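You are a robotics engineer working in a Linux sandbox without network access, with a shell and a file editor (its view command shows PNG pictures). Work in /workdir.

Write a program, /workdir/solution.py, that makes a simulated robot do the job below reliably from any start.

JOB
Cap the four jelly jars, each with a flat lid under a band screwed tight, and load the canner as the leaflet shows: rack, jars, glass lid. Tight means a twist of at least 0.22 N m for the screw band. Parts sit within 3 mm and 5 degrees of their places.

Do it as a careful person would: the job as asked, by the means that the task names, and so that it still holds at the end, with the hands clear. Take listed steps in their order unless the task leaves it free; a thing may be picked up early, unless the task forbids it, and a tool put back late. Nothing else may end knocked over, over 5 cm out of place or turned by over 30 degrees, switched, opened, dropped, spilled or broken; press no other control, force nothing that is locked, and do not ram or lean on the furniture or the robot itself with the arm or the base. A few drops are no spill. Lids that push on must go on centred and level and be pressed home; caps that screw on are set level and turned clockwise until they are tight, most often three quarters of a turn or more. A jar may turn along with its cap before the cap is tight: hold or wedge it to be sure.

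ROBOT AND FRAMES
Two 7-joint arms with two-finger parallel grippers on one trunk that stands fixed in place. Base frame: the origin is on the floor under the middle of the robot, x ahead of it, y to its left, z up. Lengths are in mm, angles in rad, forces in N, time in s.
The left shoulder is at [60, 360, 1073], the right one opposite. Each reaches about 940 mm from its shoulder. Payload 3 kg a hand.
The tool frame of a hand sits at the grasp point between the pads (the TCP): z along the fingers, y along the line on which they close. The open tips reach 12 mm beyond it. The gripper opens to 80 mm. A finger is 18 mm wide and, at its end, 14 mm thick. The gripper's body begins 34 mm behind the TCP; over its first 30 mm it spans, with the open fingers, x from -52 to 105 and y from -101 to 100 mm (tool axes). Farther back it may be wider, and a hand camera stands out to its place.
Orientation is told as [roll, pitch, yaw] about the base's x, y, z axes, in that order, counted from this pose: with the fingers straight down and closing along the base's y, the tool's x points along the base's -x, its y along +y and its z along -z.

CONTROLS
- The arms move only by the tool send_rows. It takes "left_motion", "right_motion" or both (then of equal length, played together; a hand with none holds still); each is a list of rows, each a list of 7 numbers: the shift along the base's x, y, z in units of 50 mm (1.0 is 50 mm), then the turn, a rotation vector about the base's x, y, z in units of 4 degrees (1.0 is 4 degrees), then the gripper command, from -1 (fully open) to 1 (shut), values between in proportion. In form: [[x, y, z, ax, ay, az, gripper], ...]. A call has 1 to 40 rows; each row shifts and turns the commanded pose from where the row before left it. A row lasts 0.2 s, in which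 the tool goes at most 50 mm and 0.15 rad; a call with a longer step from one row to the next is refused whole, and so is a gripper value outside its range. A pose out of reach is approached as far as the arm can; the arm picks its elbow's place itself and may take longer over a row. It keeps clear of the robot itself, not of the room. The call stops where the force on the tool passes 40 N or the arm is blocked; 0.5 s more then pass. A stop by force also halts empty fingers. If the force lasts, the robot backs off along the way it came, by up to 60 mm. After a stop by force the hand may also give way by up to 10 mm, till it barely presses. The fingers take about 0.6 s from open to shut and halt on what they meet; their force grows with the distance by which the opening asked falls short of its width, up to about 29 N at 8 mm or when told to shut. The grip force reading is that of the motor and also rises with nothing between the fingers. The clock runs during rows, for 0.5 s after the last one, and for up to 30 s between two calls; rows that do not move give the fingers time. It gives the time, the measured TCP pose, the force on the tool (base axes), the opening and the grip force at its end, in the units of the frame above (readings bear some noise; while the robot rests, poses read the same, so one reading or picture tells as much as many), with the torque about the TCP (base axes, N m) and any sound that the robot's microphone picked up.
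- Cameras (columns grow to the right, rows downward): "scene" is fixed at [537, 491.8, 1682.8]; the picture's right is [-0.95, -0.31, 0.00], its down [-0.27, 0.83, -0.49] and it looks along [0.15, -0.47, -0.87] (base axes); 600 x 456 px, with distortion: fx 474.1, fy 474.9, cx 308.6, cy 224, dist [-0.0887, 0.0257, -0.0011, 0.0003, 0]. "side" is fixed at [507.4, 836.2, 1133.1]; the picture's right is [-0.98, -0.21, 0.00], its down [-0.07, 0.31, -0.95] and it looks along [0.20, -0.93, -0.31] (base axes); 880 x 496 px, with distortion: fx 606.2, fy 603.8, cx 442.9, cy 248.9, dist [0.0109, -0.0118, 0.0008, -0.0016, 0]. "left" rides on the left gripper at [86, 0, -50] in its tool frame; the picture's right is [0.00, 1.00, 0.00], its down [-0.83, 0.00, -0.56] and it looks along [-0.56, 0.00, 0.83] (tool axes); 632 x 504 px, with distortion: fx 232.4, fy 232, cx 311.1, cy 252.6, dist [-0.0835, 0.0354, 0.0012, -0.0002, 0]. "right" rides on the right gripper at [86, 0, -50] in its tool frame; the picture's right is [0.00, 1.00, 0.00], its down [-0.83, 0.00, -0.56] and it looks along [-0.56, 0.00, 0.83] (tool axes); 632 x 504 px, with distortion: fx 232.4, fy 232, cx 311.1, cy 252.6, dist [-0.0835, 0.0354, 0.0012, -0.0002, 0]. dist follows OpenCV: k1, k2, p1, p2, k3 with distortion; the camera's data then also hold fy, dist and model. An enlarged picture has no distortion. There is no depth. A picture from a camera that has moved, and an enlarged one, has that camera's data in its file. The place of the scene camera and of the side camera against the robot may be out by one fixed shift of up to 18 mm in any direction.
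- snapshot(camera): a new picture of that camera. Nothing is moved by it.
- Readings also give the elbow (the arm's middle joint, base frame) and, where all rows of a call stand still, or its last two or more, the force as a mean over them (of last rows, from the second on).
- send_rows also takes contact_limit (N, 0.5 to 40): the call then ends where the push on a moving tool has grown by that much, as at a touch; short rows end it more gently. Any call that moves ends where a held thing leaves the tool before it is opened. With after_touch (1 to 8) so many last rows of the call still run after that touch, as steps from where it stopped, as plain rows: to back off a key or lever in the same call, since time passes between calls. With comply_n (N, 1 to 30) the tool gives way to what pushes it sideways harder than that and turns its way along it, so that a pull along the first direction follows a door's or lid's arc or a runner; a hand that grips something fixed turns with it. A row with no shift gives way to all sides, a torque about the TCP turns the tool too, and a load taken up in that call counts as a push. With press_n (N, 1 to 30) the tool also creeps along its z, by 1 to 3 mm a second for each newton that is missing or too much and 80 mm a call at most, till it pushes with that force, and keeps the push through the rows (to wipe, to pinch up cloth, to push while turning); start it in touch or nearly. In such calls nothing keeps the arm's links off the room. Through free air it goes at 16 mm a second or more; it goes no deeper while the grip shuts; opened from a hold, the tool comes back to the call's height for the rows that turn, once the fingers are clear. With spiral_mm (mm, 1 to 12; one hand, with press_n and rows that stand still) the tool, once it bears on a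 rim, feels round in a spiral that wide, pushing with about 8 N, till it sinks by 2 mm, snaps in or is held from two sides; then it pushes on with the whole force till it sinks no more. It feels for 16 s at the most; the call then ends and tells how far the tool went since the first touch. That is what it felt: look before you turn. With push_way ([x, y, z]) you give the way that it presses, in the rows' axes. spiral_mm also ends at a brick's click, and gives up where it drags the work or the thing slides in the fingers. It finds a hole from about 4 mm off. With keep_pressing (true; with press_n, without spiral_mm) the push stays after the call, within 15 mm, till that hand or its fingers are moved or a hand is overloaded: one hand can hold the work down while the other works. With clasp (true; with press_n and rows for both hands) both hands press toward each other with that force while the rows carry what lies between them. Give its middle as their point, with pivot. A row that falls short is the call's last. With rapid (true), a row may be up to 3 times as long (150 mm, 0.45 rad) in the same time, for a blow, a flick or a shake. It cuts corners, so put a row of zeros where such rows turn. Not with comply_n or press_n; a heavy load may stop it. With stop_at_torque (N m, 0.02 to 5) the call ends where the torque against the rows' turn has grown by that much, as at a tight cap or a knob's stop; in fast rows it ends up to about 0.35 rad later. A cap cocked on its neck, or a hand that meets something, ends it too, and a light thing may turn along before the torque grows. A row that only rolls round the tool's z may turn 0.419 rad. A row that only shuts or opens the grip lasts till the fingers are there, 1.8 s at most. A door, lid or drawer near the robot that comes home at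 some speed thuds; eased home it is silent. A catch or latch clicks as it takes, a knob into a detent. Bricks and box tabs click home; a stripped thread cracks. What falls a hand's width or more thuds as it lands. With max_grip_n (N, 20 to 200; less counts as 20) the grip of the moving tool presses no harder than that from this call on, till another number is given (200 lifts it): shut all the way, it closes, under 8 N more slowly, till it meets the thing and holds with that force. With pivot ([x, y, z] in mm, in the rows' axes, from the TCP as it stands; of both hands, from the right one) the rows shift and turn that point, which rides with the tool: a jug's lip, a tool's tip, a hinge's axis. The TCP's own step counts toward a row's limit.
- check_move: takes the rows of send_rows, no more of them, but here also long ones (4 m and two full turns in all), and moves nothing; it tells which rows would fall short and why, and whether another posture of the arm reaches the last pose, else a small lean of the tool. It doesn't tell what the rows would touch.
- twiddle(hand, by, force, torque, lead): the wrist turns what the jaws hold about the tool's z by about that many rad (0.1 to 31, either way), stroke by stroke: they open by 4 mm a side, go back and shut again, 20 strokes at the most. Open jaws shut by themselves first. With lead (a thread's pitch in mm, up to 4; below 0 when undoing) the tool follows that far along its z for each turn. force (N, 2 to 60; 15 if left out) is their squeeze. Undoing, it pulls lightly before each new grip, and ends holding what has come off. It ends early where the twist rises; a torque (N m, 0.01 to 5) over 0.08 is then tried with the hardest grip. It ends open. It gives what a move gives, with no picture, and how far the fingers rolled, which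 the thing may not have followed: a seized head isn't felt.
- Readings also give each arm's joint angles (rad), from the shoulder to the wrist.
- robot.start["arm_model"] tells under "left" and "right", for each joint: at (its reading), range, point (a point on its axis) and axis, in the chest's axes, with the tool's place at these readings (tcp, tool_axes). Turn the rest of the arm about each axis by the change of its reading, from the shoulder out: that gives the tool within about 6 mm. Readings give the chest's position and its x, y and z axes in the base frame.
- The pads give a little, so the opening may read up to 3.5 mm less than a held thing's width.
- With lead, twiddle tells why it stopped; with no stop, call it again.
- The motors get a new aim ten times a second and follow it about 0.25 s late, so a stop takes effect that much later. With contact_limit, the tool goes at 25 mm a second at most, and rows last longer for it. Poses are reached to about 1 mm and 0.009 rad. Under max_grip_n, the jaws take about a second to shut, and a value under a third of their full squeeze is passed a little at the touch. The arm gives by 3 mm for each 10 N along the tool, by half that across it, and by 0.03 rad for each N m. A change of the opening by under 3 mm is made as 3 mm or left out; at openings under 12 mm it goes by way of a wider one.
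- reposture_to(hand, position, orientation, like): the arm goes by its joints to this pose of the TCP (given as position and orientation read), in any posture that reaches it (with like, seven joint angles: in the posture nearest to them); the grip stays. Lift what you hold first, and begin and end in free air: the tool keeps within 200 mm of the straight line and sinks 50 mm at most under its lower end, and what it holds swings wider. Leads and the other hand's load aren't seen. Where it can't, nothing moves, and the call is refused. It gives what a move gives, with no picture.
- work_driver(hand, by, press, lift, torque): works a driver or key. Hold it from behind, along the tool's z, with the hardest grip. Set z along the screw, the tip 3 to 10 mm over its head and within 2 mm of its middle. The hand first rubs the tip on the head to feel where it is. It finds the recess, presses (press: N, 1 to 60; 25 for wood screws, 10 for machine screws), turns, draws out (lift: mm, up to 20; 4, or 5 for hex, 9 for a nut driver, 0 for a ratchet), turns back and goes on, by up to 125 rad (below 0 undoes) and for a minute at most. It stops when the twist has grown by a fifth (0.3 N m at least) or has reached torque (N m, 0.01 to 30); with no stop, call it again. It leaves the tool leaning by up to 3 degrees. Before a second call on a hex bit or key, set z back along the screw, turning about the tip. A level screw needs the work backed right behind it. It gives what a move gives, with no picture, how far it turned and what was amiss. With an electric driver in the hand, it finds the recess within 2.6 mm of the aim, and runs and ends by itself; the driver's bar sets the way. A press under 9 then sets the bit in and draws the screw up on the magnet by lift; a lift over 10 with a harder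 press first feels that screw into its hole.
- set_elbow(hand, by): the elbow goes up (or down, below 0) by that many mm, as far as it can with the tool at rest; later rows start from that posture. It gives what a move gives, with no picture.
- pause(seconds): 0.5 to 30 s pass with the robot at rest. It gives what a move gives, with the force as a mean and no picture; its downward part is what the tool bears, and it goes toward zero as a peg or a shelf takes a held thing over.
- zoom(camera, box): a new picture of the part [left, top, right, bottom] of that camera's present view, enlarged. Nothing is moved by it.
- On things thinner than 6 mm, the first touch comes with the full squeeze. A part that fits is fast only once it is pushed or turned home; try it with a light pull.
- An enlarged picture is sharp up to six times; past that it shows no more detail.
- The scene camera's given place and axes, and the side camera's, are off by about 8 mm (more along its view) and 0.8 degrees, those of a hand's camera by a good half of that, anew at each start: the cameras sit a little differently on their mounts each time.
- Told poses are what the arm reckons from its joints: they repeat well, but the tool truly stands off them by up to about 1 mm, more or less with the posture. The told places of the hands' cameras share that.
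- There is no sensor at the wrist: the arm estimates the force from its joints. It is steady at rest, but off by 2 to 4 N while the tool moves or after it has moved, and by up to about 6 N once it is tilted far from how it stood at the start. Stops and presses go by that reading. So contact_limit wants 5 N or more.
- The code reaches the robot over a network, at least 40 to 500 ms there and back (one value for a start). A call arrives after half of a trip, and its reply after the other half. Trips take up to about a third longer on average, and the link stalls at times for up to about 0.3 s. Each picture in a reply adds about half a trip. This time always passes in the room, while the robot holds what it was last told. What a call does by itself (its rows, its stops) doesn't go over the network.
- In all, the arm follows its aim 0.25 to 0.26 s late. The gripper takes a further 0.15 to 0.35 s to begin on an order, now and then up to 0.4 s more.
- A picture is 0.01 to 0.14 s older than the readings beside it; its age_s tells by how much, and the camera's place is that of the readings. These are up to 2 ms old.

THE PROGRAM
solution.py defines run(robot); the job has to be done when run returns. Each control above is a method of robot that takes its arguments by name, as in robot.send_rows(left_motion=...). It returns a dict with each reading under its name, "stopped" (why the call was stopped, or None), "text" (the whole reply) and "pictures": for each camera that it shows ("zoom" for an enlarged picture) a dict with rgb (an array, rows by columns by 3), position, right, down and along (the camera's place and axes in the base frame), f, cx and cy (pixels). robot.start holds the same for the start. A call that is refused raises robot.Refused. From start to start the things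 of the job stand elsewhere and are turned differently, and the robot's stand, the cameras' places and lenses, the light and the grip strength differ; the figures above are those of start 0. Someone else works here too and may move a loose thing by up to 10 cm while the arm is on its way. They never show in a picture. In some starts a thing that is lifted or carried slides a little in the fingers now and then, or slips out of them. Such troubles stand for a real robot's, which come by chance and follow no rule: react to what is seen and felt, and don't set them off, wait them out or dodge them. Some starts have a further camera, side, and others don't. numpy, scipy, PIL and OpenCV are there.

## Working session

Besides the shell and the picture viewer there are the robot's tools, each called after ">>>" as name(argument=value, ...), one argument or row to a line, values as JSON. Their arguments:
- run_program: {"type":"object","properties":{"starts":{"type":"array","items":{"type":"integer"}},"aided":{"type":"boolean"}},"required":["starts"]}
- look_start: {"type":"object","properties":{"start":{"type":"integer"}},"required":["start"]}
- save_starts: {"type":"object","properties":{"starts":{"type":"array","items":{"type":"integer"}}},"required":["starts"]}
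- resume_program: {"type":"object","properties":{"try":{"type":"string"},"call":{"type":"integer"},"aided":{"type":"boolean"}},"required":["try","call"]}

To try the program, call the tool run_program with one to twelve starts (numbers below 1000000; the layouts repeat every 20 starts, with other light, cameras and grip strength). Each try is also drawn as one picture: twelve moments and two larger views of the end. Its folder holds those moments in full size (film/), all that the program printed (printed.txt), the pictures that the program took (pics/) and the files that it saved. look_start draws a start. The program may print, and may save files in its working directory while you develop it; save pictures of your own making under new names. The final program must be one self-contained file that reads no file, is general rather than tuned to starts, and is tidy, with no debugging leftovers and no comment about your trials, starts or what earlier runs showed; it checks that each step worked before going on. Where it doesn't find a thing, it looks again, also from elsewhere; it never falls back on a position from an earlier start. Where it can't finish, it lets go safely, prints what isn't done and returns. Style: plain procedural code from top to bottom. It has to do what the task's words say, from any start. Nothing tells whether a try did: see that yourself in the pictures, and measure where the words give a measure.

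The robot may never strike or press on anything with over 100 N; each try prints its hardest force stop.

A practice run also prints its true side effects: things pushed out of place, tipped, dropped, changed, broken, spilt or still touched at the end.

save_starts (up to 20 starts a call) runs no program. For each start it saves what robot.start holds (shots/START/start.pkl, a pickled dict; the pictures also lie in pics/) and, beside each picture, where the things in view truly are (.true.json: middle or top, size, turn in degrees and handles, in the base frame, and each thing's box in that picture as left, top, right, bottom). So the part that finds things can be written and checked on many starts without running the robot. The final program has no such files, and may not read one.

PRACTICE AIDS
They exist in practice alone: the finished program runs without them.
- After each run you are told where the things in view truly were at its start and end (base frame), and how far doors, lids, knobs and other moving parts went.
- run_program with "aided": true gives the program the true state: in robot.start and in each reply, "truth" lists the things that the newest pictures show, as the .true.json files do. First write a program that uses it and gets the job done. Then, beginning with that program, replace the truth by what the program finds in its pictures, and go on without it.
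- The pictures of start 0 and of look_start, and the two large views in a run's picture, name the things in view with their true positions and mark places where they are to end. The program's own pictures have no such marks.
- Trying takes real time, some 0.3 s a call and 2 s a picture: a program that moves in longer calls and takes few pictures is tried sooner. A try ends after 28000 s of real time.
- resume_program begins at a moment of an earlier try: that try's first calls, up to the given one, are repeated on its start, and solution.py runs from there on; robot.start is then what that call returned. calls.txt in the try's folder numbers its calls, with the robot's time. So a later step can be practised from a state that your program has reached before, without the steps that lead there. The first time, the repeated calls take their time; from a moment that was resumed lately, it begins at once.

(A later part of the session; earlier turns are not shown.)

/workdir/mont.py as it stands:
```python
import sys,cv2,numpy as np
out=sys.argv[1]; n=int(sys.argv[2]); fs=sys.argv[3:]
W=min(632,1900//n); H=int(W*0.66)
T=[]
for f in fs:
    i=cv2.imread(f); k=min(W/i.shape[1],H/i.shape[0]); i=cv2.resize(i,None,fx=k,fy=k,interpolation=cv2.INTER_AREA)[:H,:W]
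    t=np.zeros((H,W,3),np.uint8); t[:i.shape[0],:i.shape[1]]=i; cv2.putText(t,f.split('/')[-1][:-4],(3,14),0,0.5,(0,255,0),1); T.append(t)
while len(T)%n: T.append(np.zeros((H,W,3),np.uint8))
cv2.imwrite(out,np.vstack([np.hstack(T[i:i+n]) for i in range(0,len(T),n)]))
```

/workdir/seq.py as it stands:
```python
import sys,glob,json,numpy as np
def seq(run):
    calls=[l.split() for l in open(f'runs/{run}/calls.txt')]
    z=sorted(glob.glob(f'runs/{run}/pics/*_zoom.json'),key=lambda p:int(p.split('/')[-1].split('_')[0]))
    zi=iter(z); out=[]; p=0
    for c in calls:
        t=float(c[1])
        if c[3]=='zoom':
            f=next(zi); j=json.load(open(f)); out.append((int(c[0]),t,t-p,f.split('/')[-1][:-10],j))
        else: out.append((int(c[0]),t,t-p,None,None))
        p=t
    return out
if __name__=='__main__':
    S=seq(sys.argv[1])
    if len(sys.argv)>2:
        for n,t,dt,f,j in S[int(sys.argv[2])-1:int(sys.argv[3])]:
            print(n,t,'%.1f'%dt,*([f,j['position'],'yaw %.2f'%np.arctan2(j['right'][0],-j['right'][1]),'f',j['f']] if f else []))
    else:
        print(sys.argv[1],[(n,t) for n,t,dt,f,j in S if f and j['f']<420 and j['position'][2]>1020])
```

View /workdir/runs/002_start0/pics/003_zoom.png

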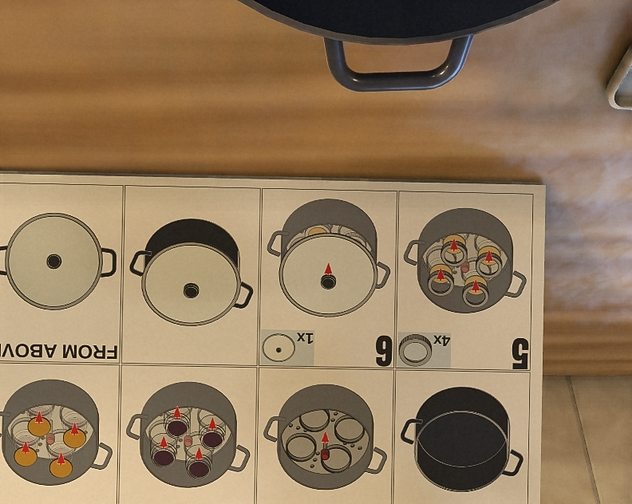

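View /workdir/runs/002_start0/pics/011_zoom.png

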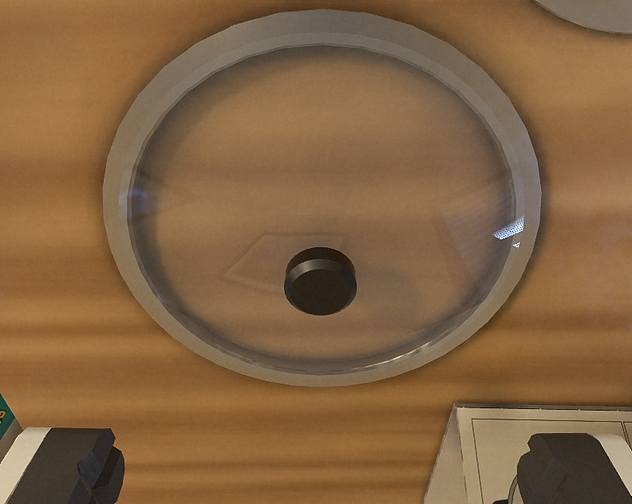

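View /workdir/runs/034_start602/pics/968_zoom.png

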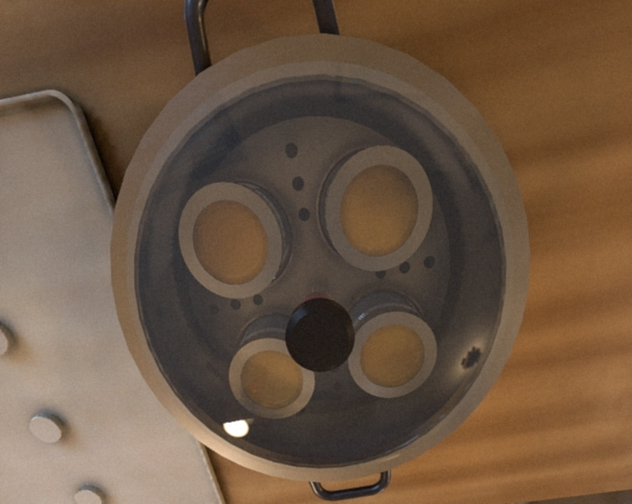

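```bash
cd /workdir && echo 533; python3 seq.py 034_start533 248 290; echo 600; python3 seq.py 034_start600 604 646; echo 606; python3 seq.py 034_start606 244 280; echo 602; python3 seq.py 034_start602 462 550; echo 609; python3 seq.py 034_start609 200 240
```

```text
533
248 406.8 1.7
249 408.2 1.4
250 409.6 1.4
251 410.4 0.8
252 411.6 1.2
253 413.1 1.5
254 414.1 1.0
255 414.9 0.8
256 415.7 0.8
257 416.7 1.0
258 420.1 3.4
259 426.3 6.2
260 426.4 0.1 301 [642.8, -16.4, 1080.1] yaw 3.11 f 340.7
261 430.6 4.2
262 430.7 0.1 303 [672.5, 61.0, 1080.6] yaw -1.84 f 293.9
263 433.8 3.1
264 433.9 0.1 305 [591.8, 171.2, 1080.4] yaw 3.11 f 293.3
265 436.8 2.9
266 436.9 0.1 308 [672.0, 272.2, 1080.4] yaw 1.85 f 293.3
267 440.5 3.6
268 440.6 0.1 310 [700.3, 179.5, 939.0] yaw 1.85 f 481.5
269 443.6 3.0
270 443.7 0.1 312 [609.5, 257.7, 1080.2] yaw 3.11 f 238.8
271 446.0 2.3
272 446.1 0.1 314 [609.5, 233.8, 1080.2] yaw 3.11 f 240.0
273 450.1 4.0
274 450.2 0.1 316 [709.0, 142.5, 1042.5] yaw -1.84 f 227.1
275 453.2 3.0
276 453.3 0.1 318 [624.7, 256.7, 1041.4] yaw 3.11 f 227.1
277 456.2 2.9
278 456.3 0.1 320 [708.4, 364.1, 1042.0] yaw 1.85 f 227.1
279 462.8 6.5
280 462.8 0.0 323 [699.7, 178.4, 935.6] yaw 1.85 f 483.6
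281 468.4 5.6
282 469.9 1.5
283 469.9 0.0 326 [693.8, 80.0, 911.5] yaw -1.68 f 842.9
284 472.0 2.1
285 473.2 1.2
286 474.4 1.2
287 476.1 1.7
288 477.6 1.5
289 485.6 8.0
290 487.2 1.6
600
604 1139.1 1.6
605 1140.9 1.8
606 1141.9 1.0
607 1143.3 1.4
608 1144.5 1.2
609 1145.7 1.2
610 1146.7 1.0
611 1148.0 1.3
612 1149.2 1.2
613 1153.0 3.8
614 1153.3 0.3 672 [566.1, -28.0, 1080.6] yaw 3.12 f 341.9
615 1156.8 3.5
616 1157.0 0.2 674 [635.4, -28.8, 1061.3] yaw 3.11 f 359.2
617 1161.3 4.3
618 1161.6 0.3 676 [752.2, 230.0, 1080.6] yaw -1.84 f 306.0
619 1164.9 3.3
620 1165.2 0.3 678 [672.0, 338.3, 1080.7] yaw 3.11 f 305.4
621 1168.3 3.1
622 1168.7 0.4 680 [751.5, 440.4, 1080.5] yaw 1.85 f 305.3
623 1173.2 4.5
624 1173.5 0.3 682 [776.9, 358.9, 939.7] yaw 1.85 f 471.8
625 1176.8 3.3
626 1177.1 0.3 684 [610.4, 255.2, 1081.2] yaw 3.12 f 255.0
627 1180.2 3.1
628 1180.5 0.3 686 [609.3, 233.6, 1081.4] yaw 3.11 f 255.4
629 1185.2 4.7
630 1185.5 0.3 688 [710.5, 139.5, 1043.6] yaw -1.84 f 229.2
631 1188.9 3.4
632 1189.2 0.3 691 [626.5, 254.7, 1043.3] yaw 3.11 f 227.2
633 1192.3 3.1
634 1192.6 0.3 693 [708.8, 361.5, 1043.0] yaw 1.86 f 227.2
635 1199.8 7.2
636 1200.1 0.3 695 [684.9, 8.1, 1020.6] yaw 1.85 f 412.9
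637 1203.2 3.1
638 1203.5 0.3 697 [656.3, -29.6, 1020.9] yaw 3.11 f 412.9
639 1205.3 1.8
640 1205.6 0.3 699 [661.5, -36.4, 1038.2] yaw -2.96 f 475.5
641 1209.1 3.5
642 1209.4 0.3 701 [637.0, -42.1, 1061.6] yaw -2.96 f 360.1
643 1211.6 2.2
644 1211.9 0.3 703 [661.6, -37.1, 1038.3] yaw -2.96 f 475.5
645 1215.2 3.3
646 1215.5 0.3 705 [770.2, 156.5, 939.9] yaw -2.55 f 471.8
606
244 452.1 1.6
245 453.7 1.6
246 455.6 1.9
247 457.2 1.6
248 458.2 1.0
249 460.1 1.9
250 462.3 2.2
251 463.5 1.2
252 464.4 0.9
253 465.4 1.0
254 466.6 1.2
255 470.2 3.6
256 476.9 6.7
257 477.2 0.3 299 [589.2, -28.8, 1081.5] yaw 3.11 f 338.9
258 482.2 5.0
259 482.5 0.3 301 [668.0, 39.8, 1081.2] yaw -1.85 f 288.0
260 485.8 3.3
261 486.1 0.3 303 [588.2, 148.8, 1081.1] yaw 3.11 f 288.0
262 489.2 3.1
263 489.5 0.3 306 [666.9, 251.2, 1081.8] yaw 1.85 f 289.1
264 493.8 4.3
265 494.1 0.3 308 [694.6, 157.4, 939.7] yaw 1.85 f 479.5
266 497.4 3.3
267 497.7 0.3 310 [607.4, 235.0, 1080.6] yaw 3.11 f 229.3
268 502.4 4.7
269 502.7 0.3 312 [707.5, 117.7, 1038.6] yaw -1.85 f 227.1
270 506.0 3.3
271 506.3 0.3 314 [623.1, 232.2, 1038.6] yaw 3.11 f 227.2
272 509.4 3.1
273 509.6 0.2 316 [706.5, 339.2, 1038.7] yaw 1.85 f 227.1
274 516.2 6.6
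275 516.5 0.3 319 [695.2, 155.5, 935.7] yaw 1.85 f 481.5
276 522.0 5.5
277 523.6 1.6
278 523.9 0.3 322 [686.1, 60.2, 912.4] yaw -1.72 f 819.4
279 526.3 2.4
280 527.9 1.6
602
462 878.9 1.6
463 880.9 2.0
464 882.5 1.6
465 884.4 1.9
466 884.7 0.3 519 [835.5, 403.8, 915.9] yaw 0.80 f 563.4
467 886.3 1.6 520 [835.6, 403.8, 915.9] yaw 0.80 f 899.4
468 888.5 2.2
469 890.1 1.6
470 891.7 1.6
471 893.8 2.1
472 894.1 0.3 525 [835.3, 403.8, 919.6] yaw 0.80 f 922.2
473 895.3 1.2
474 896.6 1.3
475 897.8 1.2
476 898.8 1.0
477 900.0 1.2
478 901.2 1.2
479 904.9 3.7
480 909.6 4.7
481 910.0 0.4 535 [642.0, 16.9, 1081.1] yaw 3.11 f 325.8
482 913.3 3.3
483 913.7 0.4 537 [589.9, -16.5, 1079.8] yaw 3.12 f 260.4
484 919.3 5.6
485 919.7 0.4 539 [604.9, 268.7, 1079.6] yaw 3.12 f 266.8
486 922.9 3.2
487 923.2 0.3 541 [609.2, 233.5, 1080.4] yaw 3.11 f 268.4
488 928.1 4.9
489 928.4 0.3 543 [704.6, 153.9, 1041.8] yaw -1.85 f 239.6
490 931.9 3.5
491 932.2 0.3 545 [620.5, 268.6, 1042.1] yaw 3.11 f 241.7
492 935.4 3.2
493 935.7 0.3 547 [704.7, 374.7, 1042.1] yaw 1.85 f 241.0
494 943.1 7.4
495 947.2 4.1
496 947.5 0.3 551 [915.3, 403.8, 861.1] yaw 0.80 f 563.4
497 950.7 3.2
498 952.3 1.6
499 954.5 2.2
500 955.9 1.4
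501 957.8 1.9
502 959.8 2.0
503 961.8 2.0
504 962.1 0.3 559 [788.0, 353.7, 932.4] yaw 0.80 f 511.1
505 967.6 5.5
506 969.5 1.9
507 969.8 0.3 562 [695.8, 318.6, 907.3] yaw -2.84 f 885.0
508 972.2 2.4
509 973.6 1.4
510 975.1 1.5
511 977.0 1.9
512 978.4 1.4
513 982.0 3.6
514 984.0 2.0
515 985.4 1.4
516 987.3 1.9
517 988.7 1.4
518 990.5 1.8
519 990.8 0.3 574 [773.5, 356.0, 936.0] yaw 1.85 f 511.1
520 992.8 2.0
521 993.1 0.3 576 [858.3, 357.7, 928.1] yaw 1.50 f 563.4
522 994.6 1.5
523 994.9 0.3 578 [858.3, 357.7, 928.0] yaw 1.50 f 563.4
524 996.2 1.3
525 997.4 1.2
526 998.7 1.3
527 999.7 1.0
528 1000.8 1.1
529 1002.0 1.2
530 1005.6 3.6
531 1006.0 0.4 587 [641.6, 16.2, 1080.6] yaw 3.11 f 337.1
532 1009.9 3.9
533 1010.3 0.4 589 [605.2, 268.6, 1080.8] yaw 3.11 f 231.5
534 1014.6 4.3
535 1015.0 0.4 591 [704.6, 151.9, 1041.7] yaw -1.84 f 227.2
536 1018.4 3.4
537 1018.7 0.3 593 [620.4, 266.3, 1041.0] yaw 3.11 f 227.3
538 1021.9 3.2
539 1022.2 0.3 595 [703.8, 373.2, 1040.6] yaw 1.85 f 227.3
540 1031.6 9.4
541 1031.9 0.3 597 [744.1, 147.4, 1040.9] yaw -1.49 f 227.2
542 1034.9 3.0
543 1035.2 0.3 599 [636.0, 203.8, 1041.0] yaw -2.61 f 227.2
544 1038.6 3.4
545 1038.9 0.3 601 [654.4, 345.0, 1041.8] yaw 2.34 f 227.2
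546 1045.2 6.3
547 1045.6 0.4 603 [769.7, 354.9, 931.9] yaw 2.34 f 508.9
548 1048.7 3.1
549 1050.5 1.8
550 1050.9 0.4 607 [694.4, 318.9, 906.3] yaw -2.84 f 891.8
609
200 324.5 2.2
201 326.1 1.6
202 326.2 0.1 239 [667.7, 259.8, 910.6] yaw 1.92 f 547.5
203 327.0 0.8 240 [667.7, 259.8, 910.6] yaw 1.92 f 898.8
204 328.8 1.8
205 330.0 1.2
206 331.3 1.3
207 333.1 1.8
208 333.1 0.0 245 [667.3, 260.1, 916.0] yaw 1.92 f 929.0
209 334.0 0.9
210 334.9 0.9
211 335.9 1.0
212 336.7 0.8
213 337.5 0.8
214 338.4 0.9
215 341.8 3.4
216 344.6 2.8
217 344.6 0.0 255 [597.5, -18.2, 1079.2] yaw 3.11 f 334.8
218 347.4 2.8
219 347.4 0.0 257 [590.2, -15.2, 1080.2] yaw 3.12 f 227.2
220 352.7 5.3
221 352.9 0.2 260 [606.9, 262.7, 1080.1] yaw 3.12 f 227.3
222 355.3 2.4
223 355.4 0.1 262 [610.0, 234.2, 1079.9] yaw 3.11 f 228.1
224 359.2 3.8
225 359.2 0.0 264 [705.3, 147.4, 1036.6] yaw -1.85 f 227.2
226 362.4 3.2
227 362.4 0.0 266 [621.9, 261.3, 1036.5] yaw 3.11 f 227.2
228 365.5 3.1
229 365.5 0.0 268 [704.7, 368.4, 1036.5] yaw 1.85 f 227.2
230 370.9 5.4
231 374.7 3.8
232 374.8 0.1 272 [751.9, 422.3, 855.8] yaw 1.92 f 547.5
233 377.3 2.5
234 378.4 1.1
235 380.2 1.8
236 381.7 1.5
237 383.2 1.5
238 385.0 1.8
239 387.5 2.5
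240 387.6 0.1 280 [691.8, 191.3, 935.6] yaw 1.92 f 500.2
```

```bash
cd /workdir && P=runs/034_start; python3 mont.py v/m.png 4 ${P}533/pics/{305,310,318}_zoom.png ${P}606/pics/314_zoom.png ${P}600/pics/{678,682,691}_zoom.png ${P}606/pics/308_zoom.png ${P}602/pics/{519,525,545,574}_zoom.png ${P}602/pics/{578,593}_zoom.png ${P}609/pics/{239,245}_zoom.png
```

```text
(no output)
```

View /workdir/v/m.png

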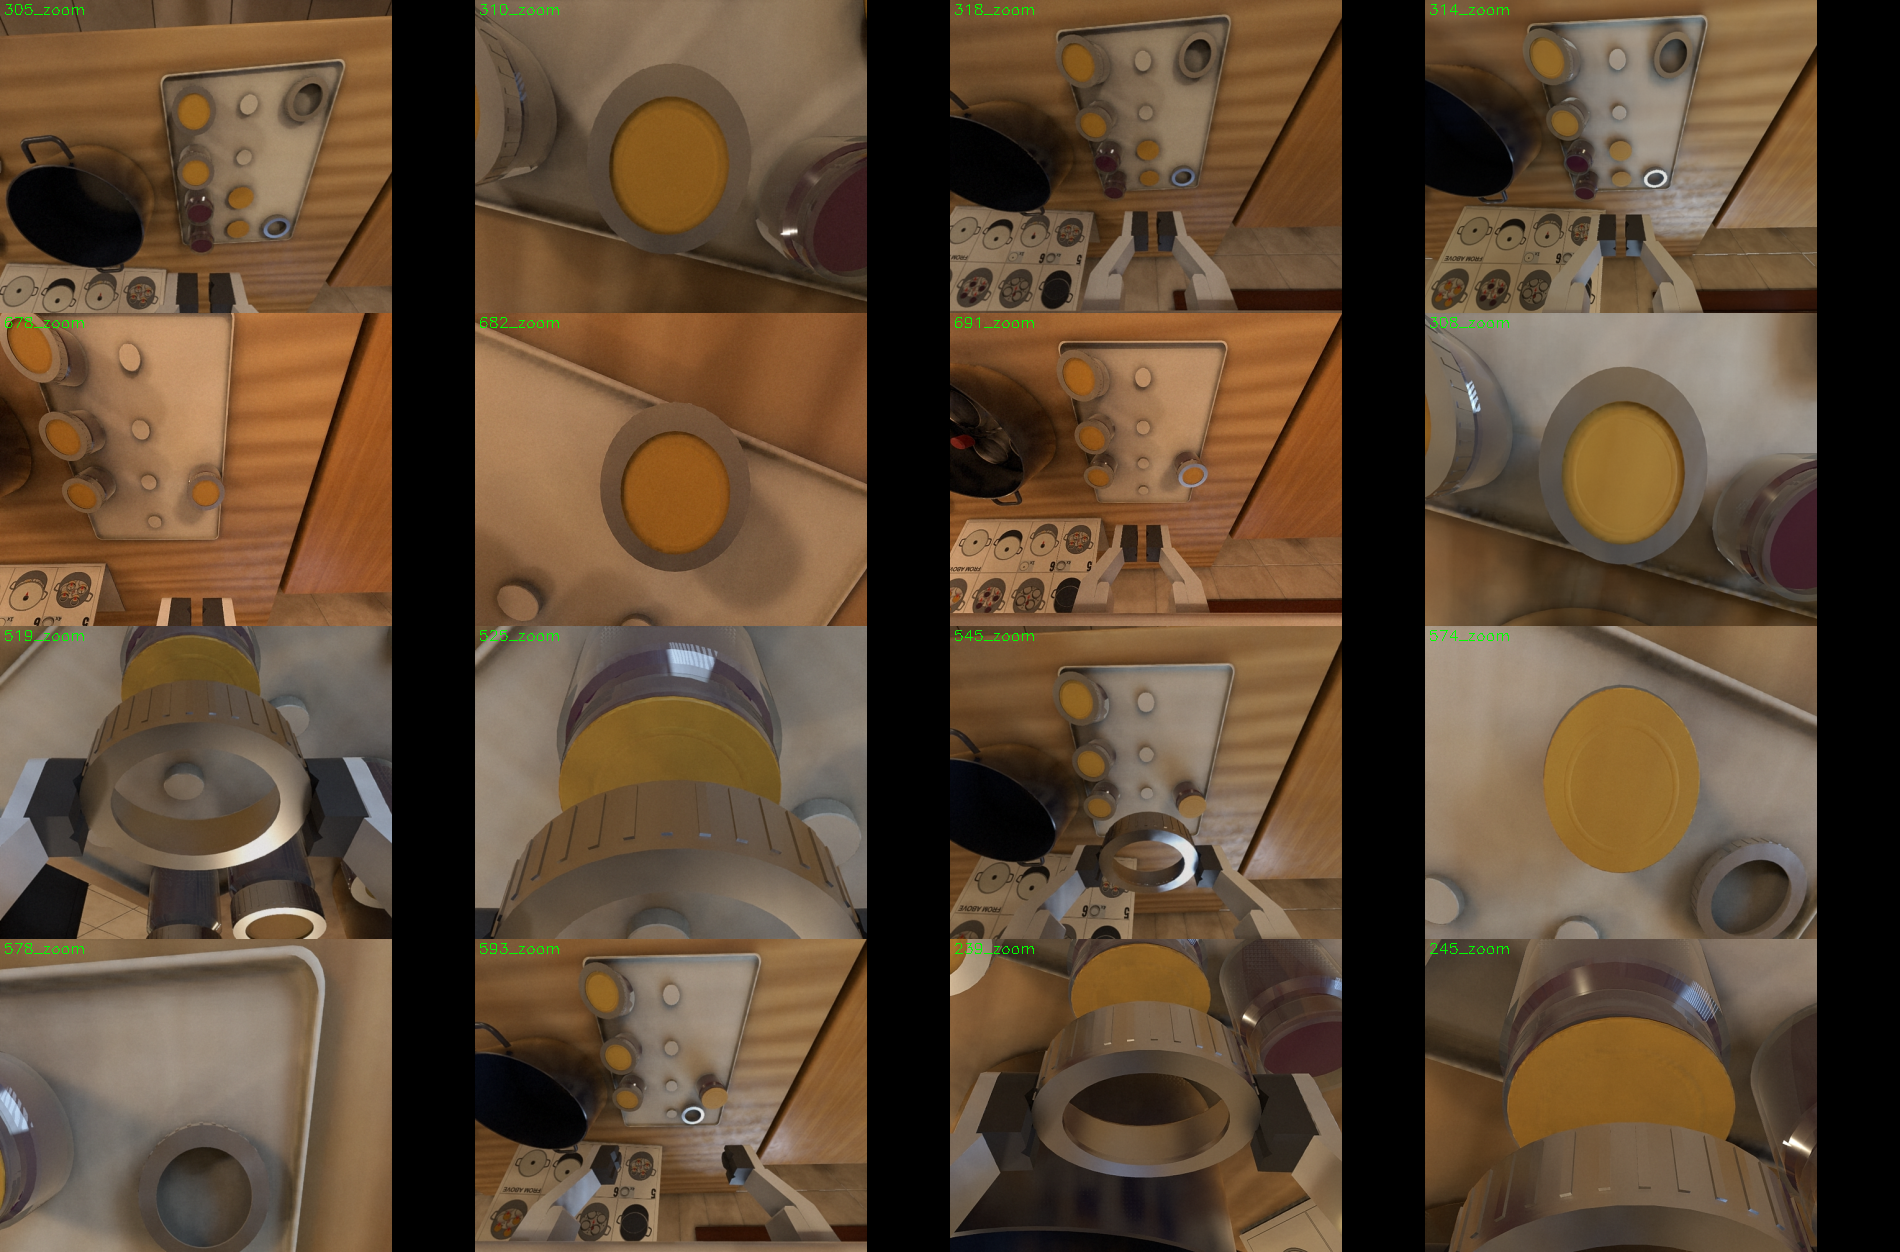

